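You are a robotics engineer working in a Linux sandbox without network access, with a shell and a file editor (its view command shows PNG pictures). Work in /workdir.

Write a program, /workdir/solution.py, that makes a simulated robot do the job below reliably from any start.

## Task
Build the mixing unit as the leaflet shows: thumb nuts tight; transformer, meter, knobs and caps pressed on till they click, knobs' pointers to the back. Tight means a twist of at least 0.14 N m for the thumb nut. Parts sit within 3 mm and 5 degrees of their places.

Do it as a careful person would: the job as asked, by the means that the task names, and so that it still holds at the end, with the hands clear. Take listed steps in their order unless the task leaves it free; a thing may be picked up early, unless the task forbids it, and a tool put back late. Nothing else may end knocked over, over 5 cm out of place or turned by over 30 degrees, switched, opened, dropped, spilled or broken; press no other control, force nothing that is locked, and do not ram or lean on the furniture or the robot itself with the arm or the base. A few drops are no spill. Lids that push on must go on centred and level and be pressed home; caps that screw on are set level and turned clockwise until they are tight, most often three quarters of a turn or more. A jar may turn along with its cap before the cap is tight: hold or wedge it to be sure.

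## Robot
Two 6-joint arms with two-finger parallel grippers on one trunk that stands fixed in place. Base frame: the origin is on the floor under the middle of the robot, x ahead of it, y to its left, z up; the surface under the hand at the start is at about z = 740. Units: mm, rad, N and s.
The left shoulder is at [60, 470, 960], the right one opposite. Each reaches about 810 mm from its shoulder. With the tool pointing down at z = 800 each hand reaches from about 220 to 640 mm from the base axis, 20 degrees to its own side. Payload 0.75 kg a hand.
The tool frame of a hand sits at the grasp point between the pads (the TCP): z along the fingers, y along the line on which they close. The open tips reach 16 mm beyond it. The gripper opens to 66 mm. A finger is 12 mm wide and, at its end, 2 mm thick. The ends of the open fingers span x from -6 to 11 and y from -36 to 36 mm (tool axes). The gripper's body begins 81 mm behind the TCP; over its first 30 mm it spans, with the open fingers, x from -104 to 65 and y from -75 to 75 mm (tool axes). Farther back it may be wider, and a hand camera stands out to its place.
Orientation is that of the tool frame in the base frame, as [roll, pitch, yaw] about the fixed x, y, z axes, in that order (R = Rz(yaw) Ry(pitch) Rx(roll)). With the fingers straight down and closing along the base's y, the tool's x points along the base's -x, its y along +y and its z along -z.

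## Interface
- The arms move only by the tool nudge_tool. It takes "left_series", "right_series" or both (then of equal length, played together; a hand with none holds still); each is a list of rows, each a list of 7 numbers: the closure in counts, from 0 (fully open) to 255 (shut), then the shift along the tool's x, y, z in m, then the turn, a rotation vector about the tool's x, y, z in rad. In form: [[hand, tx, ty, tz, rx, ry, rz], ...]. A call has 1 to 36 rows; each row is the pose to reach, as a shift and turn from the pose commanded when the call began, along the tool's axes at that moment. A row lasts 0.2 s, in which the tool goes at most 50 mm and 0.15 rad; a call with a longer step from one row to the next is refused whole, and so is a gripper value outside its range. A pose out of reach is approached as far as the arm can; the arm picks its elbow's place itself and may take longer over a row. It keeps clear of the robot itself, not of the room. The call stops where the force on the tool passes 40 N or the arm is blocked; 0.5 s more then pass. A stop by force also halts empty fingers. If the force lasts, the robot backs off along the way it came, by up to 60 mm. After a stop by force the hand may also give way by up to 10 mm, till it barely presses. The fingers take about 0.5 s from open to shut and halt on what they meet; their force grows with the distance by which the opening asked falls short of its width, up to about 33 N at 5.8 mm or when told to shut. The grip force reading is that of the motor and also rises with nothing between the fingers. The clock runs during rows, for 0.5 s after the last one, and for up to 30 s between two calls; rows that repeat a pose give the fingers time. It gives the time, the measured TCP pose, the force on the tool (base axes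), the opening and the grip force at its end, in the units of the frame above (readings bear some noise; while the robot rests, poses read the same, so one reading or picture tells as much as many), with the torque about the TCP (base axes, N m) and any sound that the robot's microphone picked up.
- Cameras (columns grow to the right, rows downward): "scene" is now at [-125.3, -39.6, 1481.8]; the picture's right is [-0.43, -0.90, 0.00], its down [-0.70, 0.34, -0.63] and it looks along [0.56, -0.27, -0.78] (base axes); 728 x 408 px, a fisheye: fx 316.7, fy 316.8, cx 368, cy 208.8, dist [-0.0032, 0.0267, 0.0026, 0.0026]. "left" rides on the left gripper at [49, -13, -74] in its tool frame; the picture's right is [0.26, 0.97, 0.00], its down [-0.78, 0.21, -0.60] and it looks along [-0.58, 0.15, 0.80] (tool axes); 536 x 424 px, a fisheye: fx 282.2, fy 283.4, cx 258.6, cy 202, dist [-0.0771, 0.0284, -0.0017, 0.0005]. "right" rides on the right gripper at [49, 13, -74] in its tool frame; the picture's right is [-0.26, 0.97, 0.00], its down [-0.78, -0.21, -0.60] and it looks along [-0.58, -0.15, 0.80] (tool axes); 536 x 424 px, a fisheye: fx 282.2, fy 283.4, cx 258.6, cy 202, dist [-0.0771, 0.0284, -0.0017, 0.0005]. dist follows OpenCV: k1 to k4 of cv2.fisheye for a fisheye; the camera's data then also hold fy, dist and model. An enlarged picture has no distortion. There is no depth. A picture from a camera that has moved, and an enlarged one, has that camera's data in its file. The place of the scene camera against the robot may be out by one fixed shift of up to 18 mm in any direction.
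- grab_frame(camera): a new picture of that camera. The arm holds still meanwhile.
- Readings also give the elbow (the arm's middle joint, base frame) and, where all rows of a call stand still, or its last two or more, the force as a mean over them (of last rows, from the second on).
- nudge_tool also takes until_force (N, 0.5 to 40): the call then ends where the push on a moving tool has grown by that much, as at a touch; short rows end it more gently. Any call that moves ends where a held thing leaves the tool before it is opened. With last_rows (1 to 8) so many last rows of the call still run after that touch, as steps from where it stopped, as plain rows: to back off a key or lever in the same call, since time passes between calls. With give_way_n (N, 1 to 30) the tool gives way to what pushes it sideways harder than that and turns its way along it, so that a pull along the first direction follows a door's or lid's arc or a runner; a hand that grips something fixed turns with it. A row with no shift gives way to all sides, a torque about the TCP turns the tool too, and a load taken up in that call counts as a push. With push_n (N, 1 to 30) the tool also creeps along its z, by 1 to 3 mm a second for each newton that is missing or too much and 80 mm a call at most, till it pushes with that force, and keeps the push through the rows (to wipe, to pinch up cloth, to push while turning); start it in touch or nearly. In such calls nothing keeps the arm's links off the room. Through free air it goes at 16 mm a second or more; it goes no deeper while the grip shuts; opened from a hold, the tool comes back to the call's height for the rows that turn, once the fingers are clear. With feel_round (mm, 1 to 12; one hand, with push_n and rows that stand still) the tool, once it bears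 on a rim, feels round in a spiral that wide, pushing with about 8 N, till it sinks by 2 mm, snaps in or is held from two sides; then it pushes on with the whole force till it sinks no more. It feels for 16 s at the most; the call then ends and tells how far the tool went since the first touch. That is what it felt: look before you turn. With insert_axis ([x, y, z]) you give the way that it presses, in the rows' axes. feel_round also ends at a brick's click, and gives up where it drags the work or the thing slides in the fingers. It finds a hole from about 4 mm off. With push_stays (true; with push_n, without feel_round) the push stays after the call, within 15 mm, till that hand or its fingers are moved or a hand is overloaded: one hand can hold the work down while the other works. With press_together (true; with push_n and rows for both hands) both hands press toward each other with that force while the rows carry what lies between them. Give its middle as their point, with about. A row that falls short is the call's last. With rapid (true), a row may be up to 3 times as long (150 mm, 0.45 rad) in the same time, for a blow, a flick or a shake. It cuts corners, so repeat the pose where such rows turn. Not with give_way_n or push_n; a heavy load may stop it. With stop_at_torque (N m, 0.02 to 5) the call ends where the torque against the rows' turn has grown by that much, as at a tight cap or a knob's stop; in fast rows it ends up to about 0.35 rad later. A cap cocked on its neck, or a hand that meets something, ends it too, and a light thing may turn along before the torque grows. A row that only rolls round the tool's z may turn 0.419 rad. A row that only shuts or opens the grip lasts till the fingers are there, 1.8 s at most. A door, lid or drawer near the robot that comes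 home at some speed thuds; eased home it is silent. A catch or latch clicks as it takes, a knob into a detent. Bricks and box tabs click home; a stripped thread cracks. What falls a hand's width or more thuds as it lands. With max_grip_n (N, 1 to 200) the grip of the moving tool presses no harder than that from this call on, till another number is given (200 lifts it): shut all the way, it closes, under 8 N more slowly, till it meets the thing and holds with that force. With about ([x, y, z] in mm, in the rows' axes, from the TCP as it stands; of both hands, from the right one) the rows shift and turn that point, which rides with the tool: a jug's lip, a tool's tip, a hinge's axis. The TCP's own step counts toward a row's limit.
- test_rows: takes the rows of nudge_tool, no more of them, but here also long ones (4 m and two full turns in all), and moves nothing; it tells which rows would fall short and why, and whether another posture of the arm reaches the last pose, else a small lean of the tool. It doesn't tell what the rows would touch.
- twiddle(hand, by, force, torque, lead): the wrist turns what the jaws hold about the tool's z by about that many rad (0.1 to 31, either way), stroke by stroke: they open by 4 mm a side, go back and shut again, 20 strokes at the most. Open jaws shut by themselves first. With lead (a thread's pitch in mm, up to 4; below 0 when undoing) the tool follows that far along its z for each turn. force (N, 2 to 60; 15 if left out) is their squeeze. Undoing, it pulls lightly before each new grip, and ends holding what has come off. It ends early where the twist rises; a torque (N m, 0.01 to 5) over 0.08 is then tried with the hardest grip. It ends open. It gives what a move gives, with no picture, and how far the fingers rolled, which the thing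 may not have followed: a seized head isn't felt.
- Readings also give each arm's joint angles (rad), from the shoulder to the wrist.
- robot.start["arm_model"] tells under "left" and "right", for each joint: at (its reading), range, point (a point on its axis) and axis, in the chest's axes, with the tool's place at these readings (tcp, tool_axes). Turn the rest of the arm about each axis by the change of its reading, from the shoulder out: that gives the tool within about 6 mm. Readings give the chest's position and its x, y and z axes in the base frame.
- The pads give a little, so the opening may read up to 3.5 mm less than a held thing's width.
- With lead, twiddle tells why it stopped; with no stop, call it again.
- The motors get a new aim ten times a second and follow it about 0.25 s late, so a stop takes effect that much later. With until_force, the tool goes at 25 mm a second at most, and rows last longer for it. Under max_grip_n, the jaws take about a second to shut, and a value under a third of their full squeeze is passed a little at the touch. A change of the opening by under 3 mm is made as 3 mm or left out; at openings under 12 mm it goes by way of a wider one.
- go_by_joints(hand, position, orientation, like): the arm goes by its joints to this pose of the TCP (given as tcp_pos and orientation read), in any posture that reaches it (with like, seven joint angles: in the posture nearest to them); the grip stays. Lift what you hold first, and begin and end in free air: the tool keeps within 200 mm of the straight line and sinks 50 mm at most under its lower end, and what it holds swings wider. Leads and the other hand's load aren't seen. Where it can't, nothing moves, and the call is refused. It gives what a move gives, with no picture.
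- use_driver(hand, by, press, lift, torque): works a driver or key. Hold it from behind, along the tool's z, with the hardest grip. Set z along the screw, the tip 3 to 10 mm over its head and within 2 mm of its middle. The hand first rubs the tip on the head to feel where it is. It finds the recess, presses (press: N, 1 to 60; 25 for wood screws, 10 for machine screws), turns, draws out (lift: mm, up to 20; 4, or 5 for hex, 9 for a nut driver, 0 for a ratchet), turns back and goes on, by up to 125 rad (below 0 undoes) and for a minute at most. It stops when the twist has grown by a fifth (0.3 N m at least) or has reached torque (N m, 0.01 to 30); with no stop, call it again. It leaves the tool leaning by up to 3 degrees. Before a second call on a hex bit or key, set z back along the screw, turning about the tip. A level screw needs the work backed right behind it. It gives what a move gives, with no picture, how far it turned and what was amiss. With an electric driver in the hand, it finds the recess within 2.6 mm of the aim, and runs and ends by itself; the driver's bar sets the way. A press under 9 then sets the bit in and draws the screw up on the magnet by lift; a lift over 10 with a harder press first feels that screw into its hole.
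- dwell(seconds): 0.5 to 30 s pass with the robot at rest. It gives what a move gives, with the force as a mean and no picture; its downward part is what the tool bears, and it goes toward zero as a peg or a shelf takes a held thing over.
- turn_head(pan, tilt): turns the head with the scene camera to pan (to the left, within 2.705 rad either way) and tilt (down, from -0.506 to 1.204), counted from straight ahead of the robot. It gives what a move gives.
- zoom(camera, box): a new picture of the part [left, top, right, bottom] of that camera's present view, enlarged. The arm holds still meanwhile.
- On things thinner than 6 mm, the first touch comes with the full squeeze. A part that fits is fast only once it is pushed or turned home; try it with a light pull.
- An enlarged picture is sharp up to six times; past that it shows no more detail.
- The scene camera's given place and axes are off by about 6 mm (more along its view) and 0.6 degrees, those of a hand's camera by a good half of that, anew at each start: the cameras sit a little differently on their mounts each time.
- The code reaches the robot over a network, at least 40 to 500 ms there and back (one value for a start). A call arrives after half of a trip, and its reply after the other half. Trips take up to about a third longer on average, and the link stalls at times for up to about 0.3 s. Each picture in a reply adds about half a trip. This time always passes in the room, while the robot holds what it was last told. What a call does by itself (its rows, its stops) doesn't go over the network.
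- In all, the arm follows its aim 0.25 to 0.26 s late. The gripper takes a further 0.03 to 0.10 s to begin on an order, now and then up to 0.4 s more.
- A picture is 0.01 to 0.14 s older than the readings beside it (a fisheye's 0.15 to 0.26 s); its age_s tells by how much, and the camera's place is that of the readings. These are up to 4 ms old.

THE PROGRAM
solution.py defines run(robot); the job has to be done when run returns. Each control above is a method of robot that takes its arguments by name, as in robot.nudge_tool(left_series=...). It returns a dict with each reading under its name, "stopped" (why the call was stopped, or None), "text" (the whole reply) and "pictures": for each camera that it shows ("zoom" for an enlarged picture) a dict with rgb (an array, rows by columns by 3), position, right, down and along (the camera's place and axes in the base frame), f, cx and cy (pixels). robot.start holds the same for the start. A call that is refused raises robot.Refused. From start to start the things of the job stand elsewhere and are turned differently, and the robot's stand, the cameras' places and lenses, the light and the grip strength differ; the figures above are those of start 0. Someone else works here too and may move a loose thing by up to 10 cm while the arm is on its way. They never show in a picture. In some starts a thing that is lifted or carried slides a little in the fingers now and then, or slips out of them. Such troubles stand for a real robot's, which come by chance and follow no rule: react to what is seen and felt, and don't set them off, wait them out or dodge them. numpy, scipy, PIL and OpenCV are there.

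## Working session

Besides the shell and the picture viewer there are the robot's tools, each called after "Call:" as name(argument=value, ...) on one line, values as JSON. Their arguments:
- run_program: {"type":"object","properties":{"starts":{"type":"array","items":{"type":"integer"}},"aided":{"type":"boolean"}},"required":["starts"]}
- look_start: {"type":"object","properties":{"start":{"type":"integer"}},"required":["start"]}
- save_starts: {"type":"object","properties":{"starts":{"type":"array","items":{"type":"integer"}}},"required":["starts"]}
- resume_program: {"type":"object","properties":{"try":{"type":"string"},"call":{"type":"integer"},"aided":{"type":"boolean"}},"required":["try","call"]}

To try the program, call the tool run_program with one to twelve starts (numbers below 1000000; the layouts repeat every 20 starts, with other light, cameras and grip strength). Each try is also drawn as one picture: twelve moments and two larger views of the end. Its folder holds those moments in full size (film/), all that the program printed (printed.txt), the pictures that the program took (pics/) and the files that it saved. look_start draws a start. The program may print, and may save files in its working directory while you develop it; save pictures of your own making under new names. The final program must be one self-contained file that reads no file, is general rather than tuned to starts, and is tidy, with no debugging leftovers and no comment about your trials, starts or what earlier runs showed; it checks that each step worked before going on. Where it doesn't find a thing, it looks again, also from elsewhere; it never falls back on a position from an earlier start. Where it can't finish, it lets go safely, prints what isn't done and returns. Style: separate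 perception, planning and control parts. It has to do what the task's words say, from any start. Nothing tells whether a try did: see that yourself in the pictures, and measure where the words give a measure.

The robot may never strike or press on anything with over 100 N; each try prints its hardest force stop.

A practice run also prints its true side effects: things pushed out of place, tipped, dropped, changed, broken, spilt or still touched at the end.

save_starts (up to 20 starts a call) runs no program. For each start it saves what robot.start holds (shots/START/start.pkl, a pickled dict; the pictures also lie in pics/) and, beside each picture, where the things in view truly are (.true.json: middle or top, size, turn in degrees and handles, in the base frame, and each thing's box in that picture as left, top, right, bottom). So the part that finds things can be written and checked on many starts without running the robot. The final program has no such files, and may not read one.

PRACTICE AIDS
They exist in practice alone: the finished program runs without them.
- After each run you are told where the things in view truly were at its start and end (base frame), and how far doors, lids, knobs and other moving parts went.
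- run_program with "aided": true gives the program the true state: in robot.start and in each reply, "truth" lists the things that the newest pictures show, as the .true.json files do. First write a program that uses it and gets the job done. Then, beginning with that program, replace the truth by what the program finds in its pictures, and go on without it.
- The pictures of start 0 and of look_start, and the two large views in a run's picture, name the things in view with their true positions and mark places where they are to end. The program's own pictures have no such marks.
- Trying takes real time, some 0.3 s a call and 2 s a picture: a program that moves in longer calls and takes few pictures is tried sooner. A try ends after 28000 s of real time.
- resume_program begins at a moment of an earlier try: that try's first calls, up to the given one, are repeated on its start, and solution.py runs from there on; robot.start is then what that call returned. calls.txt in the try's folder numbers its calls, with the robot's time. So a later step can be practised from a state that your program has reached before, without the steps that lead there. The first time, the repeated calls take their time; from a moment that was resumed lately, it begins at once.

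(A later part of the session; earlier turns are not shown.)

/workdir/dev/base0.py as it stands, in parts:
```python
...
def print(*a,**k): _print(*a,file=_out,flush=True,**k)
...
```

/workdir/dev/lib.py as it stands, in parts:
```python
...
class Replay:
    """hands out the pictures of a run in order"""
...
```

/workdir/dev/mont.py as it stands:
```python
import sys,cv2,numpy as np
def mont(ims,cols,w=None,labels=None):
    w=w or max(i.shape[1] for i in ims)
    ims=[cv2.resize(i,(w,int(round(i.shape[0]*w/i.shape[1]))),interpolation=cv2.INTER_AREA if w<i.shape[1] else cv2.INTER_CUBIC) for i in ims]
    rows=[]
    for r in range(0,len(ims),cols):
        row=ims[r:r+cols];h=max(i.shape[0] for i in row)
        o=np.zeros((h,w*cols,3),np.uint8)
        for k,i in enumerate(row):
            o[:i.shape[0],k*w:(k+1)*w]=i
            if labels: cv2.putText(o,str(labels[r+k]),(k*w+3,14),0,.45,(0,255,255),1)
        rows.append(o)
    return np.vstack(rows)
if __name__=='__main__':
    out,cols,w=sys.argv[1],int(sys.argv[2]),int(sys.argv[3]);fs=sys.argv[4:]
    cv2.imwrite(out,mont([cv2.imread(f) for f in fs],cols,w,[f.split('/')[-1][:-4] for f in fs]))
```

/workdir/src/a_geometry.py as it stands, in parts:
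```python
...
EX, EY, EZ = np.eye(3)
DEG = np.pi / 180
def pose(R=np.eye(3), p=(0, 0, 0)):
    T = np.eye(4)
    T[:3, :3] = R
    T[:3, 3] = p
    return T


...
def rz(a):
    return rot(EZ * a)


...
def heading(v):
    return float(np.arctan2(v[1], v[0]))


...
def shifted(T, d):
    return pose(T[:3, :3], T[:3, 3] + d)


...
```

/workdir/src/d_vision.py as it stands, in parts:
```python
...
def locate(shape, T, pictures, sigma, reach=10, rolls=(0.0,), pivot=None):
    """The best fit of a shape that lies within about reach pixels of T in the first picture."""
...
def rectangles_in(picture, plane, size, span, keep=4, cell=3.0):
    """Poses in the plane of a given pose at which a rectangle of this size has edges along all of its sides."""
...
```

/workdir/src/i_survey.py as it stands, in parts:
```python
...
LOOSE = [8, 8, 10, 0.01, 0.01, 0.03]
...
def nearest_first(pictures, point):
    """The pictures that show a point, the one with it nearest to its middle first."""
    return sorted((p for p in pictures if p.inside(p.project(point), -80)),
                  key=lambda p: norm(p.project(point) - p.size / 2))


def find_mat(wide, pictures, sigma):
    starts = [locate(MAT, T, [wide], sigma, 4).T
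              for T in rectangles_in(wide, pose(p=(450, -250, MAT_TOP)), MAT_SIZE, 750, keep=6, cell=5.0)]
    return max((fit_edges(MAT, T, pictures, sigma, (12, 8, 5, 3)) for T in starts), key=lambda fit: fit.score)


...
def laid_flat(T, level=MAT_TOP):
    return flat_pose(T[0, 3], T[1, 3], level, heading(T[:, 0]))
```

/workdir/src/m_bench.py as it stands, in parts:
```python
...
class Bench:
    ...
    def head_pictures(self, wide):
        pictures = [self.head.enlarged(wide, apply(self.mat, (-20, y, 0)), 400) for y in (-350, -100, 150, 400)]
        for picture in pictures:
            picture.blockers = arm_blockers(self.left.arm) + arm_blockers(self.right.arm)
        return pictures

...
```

Call:
run_program(starts=[201,203,204,206,207,208,209,210,213,214], aided=true)

```text
start 201: the program ran to its end; ended at 2693 s after 1603 calls; force stops 0; side effects: none; picture: runs/042_start201/film.png
truly, at the start (base frame, mm): circuit board middle [534.0, 57.0, 771.0], turned -90.0 degrees; mixing unit panel middle [529.0, -548.0, 766.0], turned -90.0 degrees; copper transformer middle [443.0, 221.0, 751.0], turned 2.0 degrees; level meter middle [358.0, 116.0, 760.0], turned 151.0 degrees; gain knob middle [292.0, -702.0, 748.0], turned -14.0 degrees; fader cap middle [373.0, -670.0, 755.0], turned 38.0 degrees; thumb nut middle [389.0, 204.0, 750.0], turned -175.0 degrees; gain knob middle [273.0, -499.0, 750.0], turned -97.0 degrees; fader cap middle [346.0, -622.0, 755.0], turned -11.0 degrees; thumb nut middle [395.0, 23.0, 754.0], turned 8.0 degrees; gain knob middle [332.0, -469.0, 756.0], turned -132.0 degrees; fader cap middle [387.0, -439.0, 755.0], turned 117.0 degrees; thumb nut middle [296.0, 85.0, 754.0], turned -162.0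 degrees; gain knob middle [301.0, -657.0, 756.0], turned 135.0 degrees; fader cap middle [410.0, -487.0, 755.0], turned -146.0 degrees; thumb nut middle [317.0, -38.0, 754.0], turned 67.0 degrees
truly, at the end (base frame, mm): circuit board middle [464.0, -256.0, 783.0], turned -88.0 degrees; mixing unit panel middle [465.0, -256.0, 809.0], turned -88.0 degrees; level meter middle [495.0, -329.0, 779.0], turned -88.0 degrees; gain knob middle [483.0, -175.0, 804.0], turned -88.0 degrees; fader cap middle [415.0, -178.0, 803.0], turned 92.0 degrees; thumb nut middle [383.0, -142.0, 801.0], turned -72.0 degrees; gain knob middle [485.0, -211.0, 804.0], turned -88.0 degrees; fader cap middle [433.0, -213.0, 803.0], turned 92.0 degrees; gain knob middle [486.0, -247.0, 804.0], turned -88.0 degrees; fader cap middle [412.0, -250.0, 803.0], turned 93.0 degrees; thumb nut middle [546.0, -370.0, 801.0], turned 132.0 degrees; fader cap middle [429.0, -286.0, 803.0], turned -88.0 degrees; thumb nut middle [537.0, -136.0, 801.0], turned 55.0 degrees; master knob middle [427.0, -332.0, 804.0], turned -88.0 degrees
truly, parts that move: teal mailer left front ear turns from 90 (shut) to 0 (open) degrees: -0 at the start, -0 to -0 on the way, -0 at the end; teal mailer front wall turns from 90 (shut) to 0 (open) degrees: 0 at the start, 0 to 0 on the way, 0 at the end
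Trouble: the fingers did not close on the meter as they should.

start 203: the program ran to its end; ended at 2308 s after 1531 calls; force stops 0; side effects: none; picture: runs/042_start203/film.png
truly, at the start (base frame, mm): circuit board middle [534.0, 107.0, 771.0], turned -90.0 degrees; mixing unit panel middle [529.0, -498.0, 766.0], turned -90.0 degrees; copper transformer middle [350.0, 260.0, 751.0], turned -1.0 degrees; level meter middle [386.0, 104.0, 760.0], turned -3.0 degrees; gain knob middle [358.0, -445.0, 756.0], turned -38.0 degrees; fader cap middle [298.0, -498.0, 755.0], turned 117.0 degrees; thumb nut middle [426.0, 149.0, 754.0], turned 133.0 degrees; gain knob middle [414.0, -394.0, 756.0], turned -178.0 degrees; fader cap middle [305.0, -612.0, 755.0], turned -131.0 degrees; thumb nut middle [382.0, 195.0, 754.0], turned 58.0 degrees; gain knob middle [390.0, -633.0, 756.0], turned -141.0 degrees; fader cap middle [315.0, -552.0, 755.0], turned 113.0 degrees; thumb nut middle [385.0, 57.0, 754.0], turned 28.0 degrees; gain knob middle [347.0, -506.0, 756.0], turned -57.0 degrees; fader cap middle [331.0, -398.0, 755.0], turned -101.0 degrees; thumb nut middle [315.0, 155.0, 754.0], turned 148.0 degrees
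truly, at the end (base frame, mm): circuit board middle [464.0, -204.0, 783.0], turned -86.0 degrees; mixing unit panel middle [465.0, -203.0, 809.0], turned -86.0 degrees; level meter middle [496.0, -276.0, 779.0], turned -87.0 degrees; gain knob middle [481.0, -122.0, 804.0], turned -87.0 degrees; fader cap middle [413.0, -127.0, 803.0], turned 94.0 degrees; thumb nut middle [548.0, -315.0, 801.0], turned 70.0 degrees; gain knob middle [483.0, -158.0, 804.0], turned -87.0 degrees; fader cap middle [431.0, -162.0, 803.0], turned -86.0 degrees; thumb nut middle [380.0, -91.0, 801.0], turned 22.0 degrees; gain knob middle [485.0, -194.0, 804.0], turned -86.0 degrees; fader cap middle [411.0, -199.0, 803.0], turned 94.0 degrees; thumb nut middle [534.0, -82.0, 801.0], turned 10.0 degrees; gain knob middle [487.0, -230.0, 804.0], turned -86.0 degrees; fader cap middle [430.0, -234.0, 803.0], turned -86.0 degrees; thumb nut middle [394.0, -325.0, 801.0], turned 102.0 degrees; master knob middle [428.0, -280.0, 804.0], turned -86.0 degrees
Trouble: the meter is not where it was.

start 204: the program ran to its end; ended at 2576 s after 1622 calls; force stops 0; side effects: none; picture: runs/042_start204/film.png
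truly, at the start (base frame, mm): circuit board middle [534.0, 57.0, 771.0], turned -90.0 degrees; mixing unit panel middle [529.0, -548.0, 766.0], turned -90.0 degrees; copper transformer middle [270.0, 151.0, 751.0], turned -92.0 degrees; level meter middle [366.0, 105.0, 760.0], turned 146.0 degrees; gain knob middle [389.0, -488.0, 756.0], turned 165.0 degrees; fader cap middle [330.0, -649.0, 755.0], turned -131.0 degrees; thumb nut middle [330.0, 59.0, 754.0], turned -138.0 degrees; gain knob middle [297.0, -440.0, 756.0], turned -124.0 degrees; fader cap middle [408.0, -582.0, 755.0], turned -73.0 degrees; thumb nut middle [454.0, 186.0, 754.0], turned 95.0 degrees; gain knob middle [389.0, -676.0, 756.0], turned 4.0 degrees; fader cap middle [337.0, -517.0, 755.0], turned 12.0 degrees; thumb nut middle [335.0, 181.0, 754.0], turned 110.0 degrees; gain knob middle [404.0, -638.0, 756.0], turned -17.0 degrees; fader cap middle [297.0, -493.0, 755.0], turned -61.0 degrees; thumb nut middle [300.0, -30.0, 754.0], turned 0.0 degrees
truly, at the end (base frame, mm): circuit board middle [461.0, -258.0, 783.0], turned -88.0 degrees; mixing unit panel middle [462.0, -258.0, 809.0], turned -88.0 degrees; level meter middle [492.0, -331.0, 779.0], turned -88.0 degrees; gain knob middle [479.0, -177.0, 804.0], turned -88.0 degrees; fader cap middle [411.0, -180.0, 803.0], turned -87.0 degrees; thumb nut middle [389.0, -377.0, 801.0], turned 122.0 degrees; fader cap middle [429.0, -215.0, 803.0], turned -87.0 degrees; thumb nut middle [379.0, -144.0, 801.0], turned 36.0 degrees; gain knob middle [482.0, -249.0, 804.0], turned -88.0 degrees; fader cap middle [408.0, -252.0, 803.0], turned 94.0 degrees; thumb nut middle [543.0, -371.0, 801.0], turned 43.0 degrees; gain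 knob middle [484.0, -285.0, 804.0], turned -88.0 degrees; fader cap middle [426.0, -287.0, 803.0], turned -87.0 degrees; thumb nut middle [533.0, -137.0, 801.0], turned -107.0 degrees; master knob middle [424.0, -333.0, 804.0], turned -88.0 degrees
truly, parts that move: teal mailer front wall turns from 90 (shut) to 0 (open) degrees: 0 at the start, 0 to 0 on the way, 0 at the end
Trouble: the thumb nut is not where it was.
Trouble: the thumb nut does not get tight.

start 206: the program ran to its end; ended at 41 s after 29 calls; force stops 0; side effects: none; picture: runs/042_start206/film.png
truly, at the start (base frame, mm): circuit board middle [534.0, -43.0, 771.0], turned -90.0 degrees; mixing unit panel middle [529.0, -648.0, 766.0], turned -90.0 degrees; copper transformer middle [296.0, -14.0, 760.0], turned 95.0 degrees; level meter middle [445.0, 99.0, 758.0], turned -153.0 degrees; gain knob middle [270.0, -790.0, 750.0], turned 113.0 degrees; fader cap middle [379.0, -658.0, 755.0], turned -107.0 degrees; thumb nut middle [424.0, -54.0, 754.0], turned 115.0 degrees; gain knob middle [389.0, -533.0, 756.0], turned -98.0 degrees; fader cap middle [404.0, -776.0, 755.0], turned 10.0 degrees; thumb nut middle [510.0, 103.0, 750.0], turned 178.0 degrees; gain knob middle [303.0, -677.0, 756.0], turned 69.0 degrees; fader cap middle [384.0, -727.0, 755.0], turned -124.0 degrees; thumb nut middle [372.0, -57.0, 754.0], turned -65.0 degrees; gain knob middle [340.0, -604.0, 756.0], turned -128.0 degrees; fader cap middle [294.0, -544.0, 755.0], turned 129.0 degrees; thumb nut middle [381.0, 52.0, 754.0], turned 46.0 degrees
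truly, at the end (base frame, mm): circuit board middle [534.0, -43.0, 771.0], turned -90.0 degrees; mixing unit panel middle [529.0, -648.0, 766.0], turned -90.0 degrees; copper transformer middle [296.0, -14.0, 760.0], turned 95.0 degrees; level meter middle [445.0, 99.0, 758.0], turned -153.0 degrees; gain knob middle [270.0, -790.0, 750.0], turned 113.0 degrees; fader cap middle [379.0, -658.0, 755.0], turned -107.0 degrees; thumb nut middle [424.0, -54.0, 754.0], turned 115.0 degrees; gain knob middle [389.0, -533.0, 756.0], turned -98.0 degrees; fader cap middle [404.0, -776.0, 755.0], turned 10.0 degrees; thumb nut middle [510.0, 103.0, 750.0], turned 178.0 degrees; gain knob middle [303.0, -677.0, 756.0], turned 69.0 degrees; fader cap middle [384.0, -727.0, 755.0], turned -124.0 degrees; thumb nut middle [372.0, -57.0, 754.0], turned -65.0 degrees; gain knob middle [340.0, -604.0, 756.0], turned -128.0 degrees; fader cap middle [294.0, -544.0, 755.0], turned 129.0 degrees; thumb nut middle [381.0, 52.0, 754.0], turned 46.0 degrees
Nothing is done: the mat, the case, the board or the panel is not to be seen.

start 207: the program ran to its end; ended at 2734 s after 1447 calls; force stops 0; side effects: none; picture: runs/042_start207/film.png
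truly, at the start (base frame, mm): circuit board middle [534.0, 7.0, 771.0], turned -90.0 degrees; mixing unit panel middle [529.0, -598.0, 766.0], turned -90.0 degrees; copper transformer middle [416.0, -15.0, 760.0], turned -111.0 degrees; level meter middle [339.0, 137.0, 760.0], turned -114.0 degrees; gain knob middle [402.0, -620.0, 756.0], turned -38.0 degrees; fader cap middle [295.0, -633.0, 755.0], turned -167.0 degrees; thumb nut middle [292.0, 27.0, 754.0], turned -85.0 degrees; gain knob middle [393.0, -503.0, 756.0], turned -110.0 degrees; fader cap middle [403.0, -703.0, 755.0], turned -29.0 degrees; thumb nut middle [400.0, 156.0, 746.0], turned -11.0 degrees; gain knob middle [336.0, -642.0, 756.0], turned 145.0 degrees; fader cap middle [301.0, -564.0, 755.0], turned 141.0 degrees; thumb nut middle [406.0, 92.0, 754.0], turned 11.0 degrees; gain knob middle [304.0, -733.0, 756.0], turned 141.0 degrees; fader cap middle [335.0, -512.0, 755.0], turned -120.0 degrees; thumb nut middle [341.0, -411.0, 754.0], turned 171.0 degrees
truly, at the end (base frame, mm): circuit board middle [450.0, -299.0, 783.0], turned -89.0 degrees; mixing unit panel middle [451.0, -299.0, 809.0], turned -89.0 degrees; level meter middle [479.0, -372.0, 779.0], turned -90.0 degrees; fader cap middle [403.0, -219.0, 803.0], turned -89.0 degrees; thumb nut middle [372.0, -182.0, 801.0], turned -7.0 degrees; fader cap middle [398.0, -292.0, 803.0], turned 91.0 degrees; thumb nut middle [529.0, -414.0, 801.0], turned -71.0 degrees; fader cap middle [415.0, -327.0, 803.0], turned -88.0 degrees; thumb nut middle [526.0, -180.0, 801.0], turned 35.0 degrees; master knob middle [411.0, -373.0, 804.0], turned -90.0 degrees
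truly, parts that move: teal mailer left front ear turns from 90 (shut) to 0 (open) degrees: -0 at the start, -0 to -0 on the way, -0 at the end; teal mailer front wall turns from 90 (shut) to 0 (open) degrees: 0 at the start, 0 to 0 on the way, 0 at the end
Trouble: the fingers did not close on the thumb nut as they should.

start 208: the program ran to its end; ended at 2998 s after 1572 calls; force stops 0; side effects: none; picture: runs/042_start208/film.png
truly, at the start (base frame, mm): circuit board middle [534.0, 57.0, 771.0], turned -90.0 degrees; mixing unit panel middle [529.0, -548.0, 766.0], turned -90.0 degrees; copper transformer middle [396.0, 183.0, 760.0], turned 14.0 degrees; level meter middle [377.0, 93.0, 760.0], turned -95.0 degrees; gain knob middle [292.0, -629.0, 756.0], turned -86.0 degrees; fader cap middle [380.0, -666.0, 755.0], turned -105.0 degrees; thumb nut middle [307.0, 78.0, 754.0], turned 41.0 degrees; gain knob middle [378.0, -604.0, 756.0], turned 100.0 degrees; fader cap middle [298.0, -564.0, 755.0], turned -30.0 degrees; thumb nut middle [457.0, 201.0, 748.0], turned -126.0 degrees; gain knob middle [338.0, -455.0, 756.0], turned -157.0 degrees; fader cap middle [358.0, -550.0, 755.0], turned -116.0 degrees; thumb nut middle [294.0, 29.0, 754.0], turned 151.0 degrees; gain knob middle [411.0, -496.0, 756.0], turned 130.0 degrees; fader cap middle [284.0, -452.0, 754.0], turned 116.0 degrees; thumb nut middle [323.0, 146.0, 754.0], turned 144.0 degrees
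truly, at the end (base frame, mm): circuit board middle [457.0, -248.0, 783.0], turned -90.0 degrees; mixing unit panel middle [458.0, -248.0, 809.0], turned -90.0 degrees; level meter middle [486.0, -321.0, 779.0], turned -90.0 degrees; gain knob middle [479.0, -167.0, 804.0], turned -90.0 degrees; fader cap middle [411.0, -168.0, 803.0], turned -89.0 degrees; gain knob middle [479.0, -203.0, 804.0], turned -89.0 degrees; fader cap middle [427.0, -204.0, 803.0], turned 90.0 degrees; thumb nut middle [380.0, -130.0, 801.0], turned -124.0 degrees; fader cap middle [405.0, -240.0, 803.0], turned -89.0 degrees; thumb nut middle [534.0, -130.0, 801.0], turned 21.0 degrees; fader cap middle [421.0, -276.0, 803.0], turned 91.0 degrees; thumb nut middle [535.0, -364.0, 801.0], turned 84.0 degrees; master knob middle [418.0, -322.0, 804.0], turned -89.0 degrees
truly, parts that move: teal mailer left front ear turns from 90 (shut) to 0 (open) degrees: -0 at the start, -0 to -0 on the way, -0 at the end; teal mailer front wall turns from 90 (shut) to 0 (open) degrees: 0 at the start, 0 to 0 on the way, 0 at the end
Trouble: the hand was stopped on its way.
Trouble: the transformer is not in the hand as it should be.
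Trouble: the fingers did not close on the thumb nut as they should.

start 209: the program ran to its end; ended at 2880 s after 1579 calls; force stops 1, the hardest at 41 N; side effects: none; picture: runs/042_start209/film.png
truly, at the start (base frame, mm): circuit board middle [534.0, 57.0, 771.0], turned -90.0 degrees; mixing unit panel middle [529.0, -548.0, 766.0], turned -90.0 degrees; copper transformer middle [432.0, 115.0, 760.0], turned 99.0 degrees; level meter middle [291.0, 208.0, 757.0], turned -108.0 degrees; gain knob middle [317.0, -672.0, 756.0], turned 110.0 degrees; fader cap middle [335.0, -568.0, 755.0], turned 175.0 degrees; thumb nut middle [321.0, 8.0, 754.0], turned -99.0 degrees; gain knob middle [389.0, -433.0, 756.0], turned -98.0 degrees; fader cap middle [352.0, -483.0, 755.0], turned 158.0 degrees; thumb nut middle [396.0, 205.0, 746.0], turned -64.0 degrees; gain knob middle [403.0, -637.0, 756.0], turned -122.0 degrees; fader cap middle [280.0, -528.0, 747.0], turned -3.0 degrees; thumb nut middle [528.0, 225.0, 746.0], turned -95.0 degrees; gain knob middle [399.0, -591.0, 756.0], turned -42.0 degrees; fader cap middle [347.0, -443.0, 755.0], turned -105.0 degrees; thumb nut middle [415.0, 10.0, 754.0], turned 66.0 degrees
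truly, at the end (base frame, mm): circuit board middle [467.0, -246.0, 783.0], turned -89.0 degrees; mixing unit panel middle [469.0, -245.0, 809.0], turned -89.0 degrees; level meter middle [497.0, -319.0, 779.0], turned -89.0 degrees; fader cap middle [420.0, -167.0, 803.0], turned -89.0 degrees; thumb nut middle [543.0, -127.0, 801.0], turned -119.0 degrees; gain knob middle [489.0, -201.0, 804.0], turned -89.0 degrees; fader cap middle [437.0, -202.0, 803.0], turned 92.0 degrees; thumb nut middle [547.0, -361.0, 801.0], turned -112.0 degrees; fader cap middle [415.0, -239.0, 803.0], turned 90.0 degrees; thumb nut middle [389.0, -130.0, 801.0], turned -47.0 degrees; fader cap middle [432.0, -274.0, 803.0], turned -89.0 degrees; master knob middle [429.0, -320.0, 804.0], turned -89.0 degrees
truly, parts that move: teal mailer front wall turns from 90 (shut) to 0 (open) degrees: 0 at the start, 0 to 0 on the way, 0 at the end; teal mailer left front ear turns from 90 (shut) to 0 (open) degrees: -0 at the start, -0 to -0 on the way, -0 at the end

start 210: the program ran to its end; ended at 2787 s after 1512 calls; force stops 0; side effects: none; picture: runs/042_start210/film.png
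truly, at the start (base frame, mm): circuit board middle [534.0, 107.0, 771.0], turned -90.0 degrees; mixing unit panel middle [529.0, -498.0, 766.0], turned -90.0 degrees; copper transformer middle [332.0, 65.0, 760.0], turned 3.0 degrees; level meter middle [403.0, 236.0, 760.0], turned 177.0 degrees; gain knob middle [411.0, -463.0, 756.0], turned 159.0 degrees; fader cap middle [401.0, -403.0, 755.0], turned 81.0 degrees; thumb nut middle [411.0, 86.0, 754.0], turned 33.0 degrees; gain knob middle [324.0, -613.0, 756.0], turned 9.0 degrees; fader cap middle [400.0, -567.0, 755.0], turned 99.0 degrees; thumb nut middle [338.0, 105.0, 754.0], turned 102.0 degrees; gain knob middle [380.0, -503.0, 756.0], turned 18.0 degrees; fader cap middle [296.0, -493.0, 755.0], turned 167.0 degrees; thumb nut middle [390.0, 139.0, 754.0], turned -48.0 degrees; gain knob middle [394.0, -615.0, 756.0], turned -85.0 degrees; fader cap middle [362.0, -413.0, 755.0], turned 34.0 degrees; thumb nut middle [323.0, 162.0, 754.0], turned -173.0 degrees
truly, at the end (base frame, mm): circuit board middle [471.0, -195.0, 783.0], turned -89.0 degrees; mixing unit panel middle [471.0, -195.0, 809.0], turned -89.0 degrees; level meter middle [500.0, -268.0, 779.0], turned -89.0 degrees; thumb nut middle [546.0, -76.0, 801.0], turned 55.0 degrees; fader cap middle [418.0, -187.0, 803.0], turned -89.0 degrees; thumb nut middle [392.0, -78.0, 801.0], turned -87.0 degrees; fader cap middle [435.0, -223.0, 803.0], turned 91.0 degrees; thumb nut middle [550.0, -310.0, 801.0], turned 132.0 degrees; master knob middle [432.0, -269.0, 804.0], turned -89.0 degrees
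truly, parts that move: teal mailer front wall turns from 90 (shut) to 0 (open) degrees: 0 at the start, 0 to 0 on the way, 0 at the end; teal mailer left front ear turns from 90 (shut) to 0 (open) degrees: -0 at the start, -0 to -0 on the way, -0 at the end

start 213: the program ran to its end; ended at 2825 s after 1678 calls; force stops 0; side effects: none; picture: runs/042_start213/film.png
truly, at the start (base frame, mm): circuit board middle [534.0, 57.0, 771.0], turned -90.0 degrees; mixing unit panel middle [529.0, -548.0, 766.0], turned -90.0 degrees; copper transformer middle [361.0, 150.0, 760.0], turned 49.0 degrees; level meter middle [342.0, -31.0, 760.0], turned -82.0 degrees; gain knob middle [366.0, -632.0, 756.0], turned 172.0 degrees; fader cap middle [400.0, -490.0, 755.0], turned -129.0 degrees; thumb nut middle [303.0, 173.0, 754.0], turned 175.0 degrees; gain knob middle [291.0, -589.0, 756.0], turned -140.0 degrees; fader cap middle [313.0, -465.0, 755.0], turned 58.0 degrees; thumb nut middle [392.0, 205.0, 746.0], turned -108.0 degrees; gain knob middle [413.0, -605.0, 756.0], turned 108.0 degrees; fader cap middle [291.0, -544.0, 755.0], turned -104.0 degrees; thumb nut middle [408.0, 24.0, 754.0], turned -56.0 degrees; gain knob middle [411.0, -452.0, 756.0], turned -99.0 degrees; fader cap middle [321.0, -683.0, 755.0], turned 89.0 degrees; thumb nut middle [290.0, 9.0, 754.0], turned 111.0 degrees
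truly, at the end (base frame, mm): circuit board middle [449.0, -253.0, 783.0], turned -88.0 degrees; mixing unit panel middle [450.0, -253.0, 809.0], turned -88.0 degrees; level meter middle [480.0, -326.0, 779.0], turned -87.0 degrees; gain knob middle [469.0, -172.0, 804.0], turned -89.0 degrees; fader cap middle [401.0, -174.0, 803.0], turned -87.0 degrees; thumb nut middle [530.0, -367.0, 801.0], turned 51.0 degrees; gain knob middle [470.0, -208.0, 804.0], turned -88.0 degrees; fader cap middle [418.0, -210.0, 803.0], turned 92.0 degrees; thumb nut middle [369.0, -138.0, 801.0], turned -115.0 degrees; fader cap middle [397.0, -246.0, 803.0], turned -87.0 degrees; gain knob middle [472.0, -280.0, 804.0], turned -88.0 degrees; fader cap middle [414.0, -282.0, 803.0], turned 93.0 degrees; thumb nut middle [523.0, -133.0, 801.0], turned 70.0 degrees; master knob middle [412.0, -328.0, 804.0], turned -88.0 degrees
truly, parts that move: teal mailer front wall turns from 90 (shut) to 0 (open) degrees: 0 at the start, 0 to 0 on the way, 0 at the end; teal mailer left front ear turns from 90 (shut) to 0 (open) degrees: -0 at the start, -0 to -0 on the way, -0 at the end
Trouble: something was moved during the calibration.
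Trouble: the hand was stopped on its way.
Trouble: the case is not where it was.

start 214: the program ran to its end; ended at 2326 s after 1505 calls; force stops 0; side effects: none; picture: runs/042_start214/film.png
truly, at the start (base frame, mm): circuit board middle [584.0, 7.0, 771.0], turned -90.0 degrees; mixing unit panel middle [579.0, -598.0, 766.0], turned -90.0 degrees; copper transformer middle [375.0, 67.0, 760.0], turned -24.0 degrees; level meter middle [457.0, -31.0, 760.0], turned 72.0 degrees; gain knob middle [380.0, -609.0, 756.0], turned -126.0 degrees; fader cap middle [452.0, -627.0, 755.0], turned -37.0 degrees; thumb nut middle [328.0, -29.0, 750.0], turned 85.0 degrees; gain knob middle [360.0, -573.0, 756.0], turned 180.0 degrees; fader cap middle [332.0, -512.0, 753.0], turned 106.0 degrees; thumb nut middle [356.0, 22.0, 754.0], turned -160.0 degrees; gain knob middle [421.0, -523.0, 756.0], turned 24.0 degrees; fader cap middle [432.0, -685.0, 755.0], turned 71.0 degrees; thumb nut middle [448.0, 71.0, 754.0], turned 130.0 degrees; gain knob middle [340.0, -682.0, 756.0], turned 125.0 degrees; fader cap middle [450.0, -732.0, 755.0], turned -5.0 degrees; thumb nut middle [388.0, 141.0, 754.0], turned -90.0 degrees
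truly, at the end (base frame, mm): circuit board middle [510.0, -290.0, 783.0], turned -88.0 degrees; mixing unit panel middle [512.0, -291.0, 809.0], turned -88.0 degrees; level meter middle [541.0, -363.0, 779.0], turned -88.0 degrees; gain knob middle [530.0, -210.0, 804.0], turned -87.0 degrees; fader cap middle [462.0, -212.0, 803.0], turned -88.0 degrees; thumb nut middle [584.0, -171.0, 801.0], turned -29.0 degrees; gain knob middle [531.0, -246.0, 804.0], turned -88.0 degrees; fader cap middle [479.0, -247.0, 803.0], turned 93.0 degrees; gain knob middle [532.0, -282.0, 804.0], turned -89.0 degrees; fader cap middle [458.0, -284.0, 803.0], turned 92.0 degrees; thumb nut middle [592.0, -405.0, 801.0], turned 71.0 degrees; gain knob middle [533.0, -318.0, 804.0], turned -88.0 degrees; fader cap middle [475.0, -320.0, 803.0], turned 92.0 degrees; thumb nut middle [430.0, -176.0, 801.0], turned -120.0 degrees; master knob middle [473.0, -366.0, 804.0], turned -87.0 degrees
truly, parts that move: teal mailer left front ear turns from 90 (shut) to 0 (open) degrees: -0 at the start, -0 to -0 on the way, -0 at the end; teal mailer front wall turns from 90 (shut) to 0 (open) degrees: 0 at the start, 0 to 0 on the way, 0 at the end; teal mailer right front ear turns from 90 (shut) to 0 (open) degrees: -0 at the start, -0 to -0 on the way, -0 at the end
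```

```bash
cd /workdir && cat runs/042_start206/out.txt | cut -c1-150; dev/t 042 | cut -c1-150; ls runs/042_start206/pics | tr '\n' ' ' | sed 's/[0-9]*_[a-z]*\.json//g; s/[0-9]*_[a-z]*\.true\.json//g' | cut -c1-400; cat src/i_survey.py
```

```text
[11 18s] map [0.79, 0.84]
[11 24s] map [0.79, 0.84]
[11 27s] mat 0.8898027207857455
[17 42s] map [0.85, 0.86, 0.95]
[17 49s] map [0.85, 0.86]
[17 52s] mat 0.8589825745419016
[23 72s] map [0.82, 0.86]
[23 82s] map [0.82, 0.86]
[23 87s] mat 0.7561109278039779
[29 110s] map [0.8, 0.83]
[29 120s] map [0.81, 0.83]
[29 125s] mat 0.8796743367573929
== 042_start201 [1603 2695s] END 19 dips 18 relays 8
  step 3 [204 422s] TROUBLE the fingers did not close on the meter as they should
== 042_start203 [1531 2515s] END 19 dips 18 relays 6
  step 3 [253 434s] TROUBLE the meter is not where it was
== 042_start204 [1622 2750s] END 19 dips 23 relays 4
  step 8 [752 1444s] TROUBLE the thumb nut is not where it was
  step 8 [940 1760s] TROUBLE the thumb nut does not get tight
== 042_start206 [29 125s] mat 0.8796743367573929 dips 0 relays 0
Nothing is done: the mat, the case, the board or the panel is not to be seen.
== 042_start207 [1447 2718s] END 19 dips 21 relays 3
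  step 6 [310 580s] TROUBLE the fingers did not close on the thumb nut as they should
== 042_start208 [1572 2894s] END 19 dips 22 relays 6
  step 3 [188 403s]    >> nudge_tool stopped in row 6 (left hand): the held thing left the tool; the commanded pose is now the measured one
  step 3 [188 403s] TROUBLE the hand was stopped on its way
  step 4 [299 551s] TROUBLE the transformer is not in the hand as it should be
  step 9 [968 1979s] TROUBLE the fingers did not close on the thumb nut as they should
== 042_start209 [1579 2683s] END 19 dips 28 relays 5
  step 17 [1502 2607s]    >> nudge_tool stopped in row 7 (right hand): the force on the tool passed its limit at 41 N (the readings are from after the
== 042_start210 [1512 2648s] END 19 dips 20 relays 4
== 042_start213 [1678 2934s] END 19 dips 20 relays 3
  step 0 [72 287s] TROUBLE something was moved during the calibration
  step 5 [380 675s]    >> nudge_tool stopped in row 7 (right hand): the held thing left the tool; the commanded pose is now the measured one
  step 5 [380 675s] TROUBLE the hand was stopped on its way
  step 8 [791 1528s] TROUBLE the case is not where it was
== 042_start214 [1505 2509s] END 19 dips 21 relays 6
 000_left.png  000_right.png  000_scene.png  008_scene.png  009_zoom.png  010_zoom.png  011_zoom.png  012_zoom.png  015_scene.png  016_zoom.png  017_zoom.png  018_zoom.png  019_zoom.png  022_scene.png  023_zoom.png  024_zoom.png  025_zoom.png  026_zoom.png  029_scene.png  030_zoom.png  031_zoom.png  032_zoom.png  033_zoom.png 
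# =====================================================================================
# Perception: the survey of the table from the head
# =====================================================================================

FLAT = [5, 5, 0.05, 1e-4, 1e-4, 0.03]
LOOSE = [8, 8, 10, 0.01, 0.01, 0.03]
ASKEW = [10, 10, 10, 0.08, 0.08, 0.08]


class Fixture:
    """The case, the board or the panel.

    Its outline is a rectangle of this size at the height of its rim. A fit of it with the sure score needs no second look.
    Its home is where it last lay on the mat; if it slips from the hand, it may come to lie askew on the case.
    """

    def __init__(self, name, shape, size, rim, weight, sure):
        self.name, self.shape, self.size, self.rim, self.weight, self.sure = name, shape, size, rim, weight, sure
        self.corners = grid([-size[0] / 2, size[0] / 2], [-size[1] / 2, size[1] / 2], [0])
        self.T = self.home = None
        self.askew = False


def nearest_first(pictures, point):
    """The pictures that show a point, the one with it nearest to its middle first."""
    return sorted((p for p in pictures if p.inside(p.project(point), -80)),
                  key=lambda p: norm(p.project(point) - p.size / 2))


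def find_mat(wide, pictures, sigma):
    starts = [locate(MAT, T, [wide], sigma, 4).T
              for T in rectangles_in(wide, pose(p=(450, -250, MAT_TOP)), MAT_SIZE, 750, keep=6, cell=5.0)]
    return max((fit_edges(MAT, T, pictures, sigma, (12, 8, 5, 3)) for T in starts), key=lambda fit: fit.score)


def find_fixture(fixture, wide, tiles, mat, sigma):
    """The best fit of the case, the board or the panel that lies anywhere on the mat."""
    shape, size, rim = fixture.shape, fixture.size, fixture.rim
    fits = []
    for T in rectangles_in(wide, pose(p=mat[:3, 3] + EZ * rim), size, 560, keep=5, cell=4.0):
        for half_turn in (0, np.pi):
            start = shifted(T, -rim * EZ) @ pose(rz(half_turn))
            views = nearest_first(tiles, start[:3, 3])
            if views:
                fits.append(locate(shape, start, views, sigma, 12))
            if fits and fits[-1].score > 0.8:
                return fits[-1]
    return max(fits, key=lambda f: f.score, default=None)


def refind_fixture(fixture, wide, tiles, mat):
    """The fit of the case, the board or the panel where it was, or else wherever it is now."""
    def fit_at(T):
        return locate(fixture.shape, T, nearest_first(tiles, T[:3, 3]) or [wide], FLAT, 16)

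    fits = [fit_at(fixture.T)]
    if fits[0].score < 0.75:
        fits += [fit_at(shifted(fixture.T, d)) for d in grid(*[np.arange(-100, 101, 20)] * 2, [0]) if norm(d) < 115]
        fits += filter(None, [find_fixture(fixture, wide, tiles, mat, FLAT)])
    return max(fits, key=lambda fit: fit.score)


def find_askew(fixture, wide, picture, case):
    """The best fit of the board or the panel that lies anyhow on the case, or leans on it."""
    tilts = [np.eye(3)] + [rot(rz(towards) @ EX * tilt * DEG) for tilt in (8, 16) for towards in np.arange(8) * np.pi / 4]
    fits = []
    for plane in (case @ pose(tilt, EZ * height) for height in (60, 28) for tilt in tilts):
        starts = [T @ pose(rz(half_turn)) for T in rectangles_in(wide, plane, fixture.size, 300, keep=3, cell=4.0)
                  for half_turn in (0, np.pi)]
        fits += [locate(fixture.shape, T, [picture], ASKEW, 12) for T in starts]
        fits += [locate(fixture.shape, plane, [picture], ASKEW, 50, (0, 0.1, -0.1))]
    best = sorted(fits, key=lambda fit: -fit.score * min(fit.count, 300))[:6]
    return max((locate(fixture.shape, fit.T, [picture], ASKEW, 6, (0, 0.03, -0.03)) for fit in best), key=lambda fit: fit.score)


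def fit_held(fixture, hold, picture):
    """The fit of the board or the panel in the tool's frame, where it may have swung between the fingers."""
    shape = fixture.shape
    fits = [locate(shape, hold, [picture], [3, 1, 3, 0.05, 0.05, 0.05], 16, pivot=PAD)]
    if fits[0].score < fixture.sure:
        fits += [fit_edges(shape, turned(hold, rot(swing), PAD), [picture], [3, 1, 3, 0.1, 0.2, 0.1], pivot=PAD, most=250)
                 for swing in grid(np.linspace(-0.2, 0.2, 5), np.linspace(-0.4, 0.4, 9), [-0.1, 0, 0.1])]
    return max(fits, key=lambda fit: fit.score - 0.2 * gap(fit.T, hold)[1])


def levelling(resting, eye):
    """The change of the world that puts these sizes and poses level on top of the mat."""
    points = np.vstack([apply(T, [(i * size[0] / 2, j * size[1] / 2, 0) for i in (1, -1) for j in (1, -1)])
                        for size, T in resting])
    middle = points.mean(0)
    normal = np.linalg.svd(points - middle)[2][2]
    change = turned(np.eye(4), turn_onto(normal * np.sign(normal[2]), EZ), eye)
    return shifted(change, EZ * (MAT_TOP - apply(change, middle)[2]))


def laid_flat(T, level=MAT_TOP):
    return flat_pose(T[0, 3], T[1, 3], level, heading(T[:, 0]))
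```

```bash
cd /workdir && cat > dev/r16.py <<'E'
exec(open('/workdir/dev/lib.py').read())
r=Replay('042_start206',8); b=Bench(r)
wide=b.head.wide(); b.mat=laid_flat(find_mat(wide,[wide],LOOSE).T); tiles=b.head_pictures(wide)
print(b.mat[:3,3])
for f in b.fixtures:
    print(f.name)
    for T in rectangles_in(wide, pose(p=b.mat[:3, 3] + EZ * f.rim), f.size, 560, keep=8, cell=4.0):
        out=[]
        for h in (0,np.pi):
            start = shifted(T, -f.rim * EZ) @ pose(rz(h)); views = nearest_first(tiles, start[:3, 3])
            if views: fit=locate(f.shape, start, views, LOOSE, 12); out.append((round(float(fit.score),2),fit.count))
        print('  ',T[:2,3].round(),round(heading(T[:,0])/DEG),out)
E
python3 dev/r16.py; cd runs/042_start206/pics; python3 /workdir/dev/mont.py /tmp/r71.png 2 640 008_scene.png 009_zoom.png 010_zoom.png 011_zoom.png; sed -n 255,282p /workdir/src/d_vision.py
```

```text
[ 452.21 -359.09  748.  ]
case
   [ 496. -635.] 0 [(0.43, 1889), (0.51, 1617)]
   [ 460. -359.] 0 [(0.79, 2085), (0.76, 1944)]
   [ 460. -339.] 0 [(0.5, 2109), (0.46, 1976)]
   [ 436. -339.] 0 [(0.37, 2118), (0.42, 1980)]
   [ 436. -360.] 3 [(0.4, 2045), (0.44, 1997)]
   [ 447. -362.] -12 [(0.22, 2007), (0.21, 1886)]
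   [ 452. -343.] -12 [(0.22, 2103), (0.21, 1883)]
   [ 443. -336.] 12 [(0.17, 2118), (0.17, 2066)]
board
   [528. -55.] 0 [(0.84, 2265), (0.34, 2229)]
   [ 480. -347.] 0 [(0.12, 2160), (0.12, 2157)]
   [545. -58.] 3 [(0.44, 2259), (0.26, 2203)]
   [ 722. -338.] -21 [(0.27, 401), (0.33, 368)]
   [ 480. -383.] 0 [(0.12, 2169), (0.12, 2151)]
   [528. -27.] 0 [(0.57, 2118), (0.29, 2228)]
   [ 691. -428.] -18 [(0.28, 1697), (0.31, 1673)]
   [ 888. -294.] -9 []
panel
   [ 464. -363.] 0 [(0.28, 1728), (0.29, 1697)]
   [ 493. -365.] 3 [(0.34, 1723), (0.29, 1700)]
   [ 480. -360.] -9 [(0.12, 1671), (0.11, 1656)]
   [ 477. -379.] -9 [(0.12, 1667), (0.11, 1651)]
   [ 482. -363.] 15 [(0.13, 1779), (0.12, 1781)]
   [ 468. -347.] 0 [(0.24, 1691), (0.24, 1706)]
   [ 498. -380.] -6 [(0.13, 1674), (0.13, 1653)]
   [ 469. -378.] 3 [(0.28, 1741), (0.29, 1702)]
def rectangles_in(picture, plane, size, span, keep=4, cell=3.0):
    """Poses in the plane of a given pose at which a rectangle of this size has edges along all of its sides."""
    n = int(span / cell)
    steps = np.arange(-n, n + 1) * cell
    plan = apply(plane, grid(steps, steps, [0])).reshape(len(steps), len(steps), 3)
    pixels = picture.project(plan)
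    view = np.sqrt(picture.sample(pixels) + 10).astype(np.float32)
    valid = picture.inside(pixels)[..., None]
    gx, gy = (cv2.Sobel(view, cv2.CV_32F, i, 1 - i) * valid for i in (1, 0))
    tensor = np.dstack([(gx * gx).sum(2), 2 * (gx * gy).sum(2), (gy * gy).sum(2)])
    a, b = (int(round(side / cell / 2)) for side in size)
    found = []
    for yaw in np.arange(-np.pi / 2, np.pi / 2, min(2.0 / max(a, b), 3 * DEG)):
        c, s = np.cos(yaw), np.sin(yaw)
        spin = cv2.getRotationMatrix2D((n, n), yaw / DEG, 1)
        t = cv2.warpAffine(tensor, spin, tensor.shape[:2])
        excess = t @ np.float32([c * c - s * s, 2 * c * s, s * s - c * c])
        ends, sides = (np.minimum(np.sqrt(np.maximum(sign * excess, 0)), 4.0) for sign in (1, -1))
        ends, sides = cv2.blur(ends, (3, 2 * b)), cv2.blur(sides, (2 * a, 3))
        score = np.sqrt(np.maximum([np.roll(ends, a, 1), np.roll(ends, -a, 1),
                                    np.roll(sides, b, 0), np.roll(sides, -b, 0)], 0)).sum(0)
        for _ in range(keep):
            _, best, _, (column, row) = cv2.minMaxLoc(score)
            found.append((best, plane @ pose(rz(yaw), rz(yaw) @ (steps[column], steps[row], 0))))
            cv2.circle(score, (column, row), 4, 0.0, -1)
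    return distinct([T for _, T in sorted(found, key=lambda item: -item[0])], keep, 15, 0.2)
```

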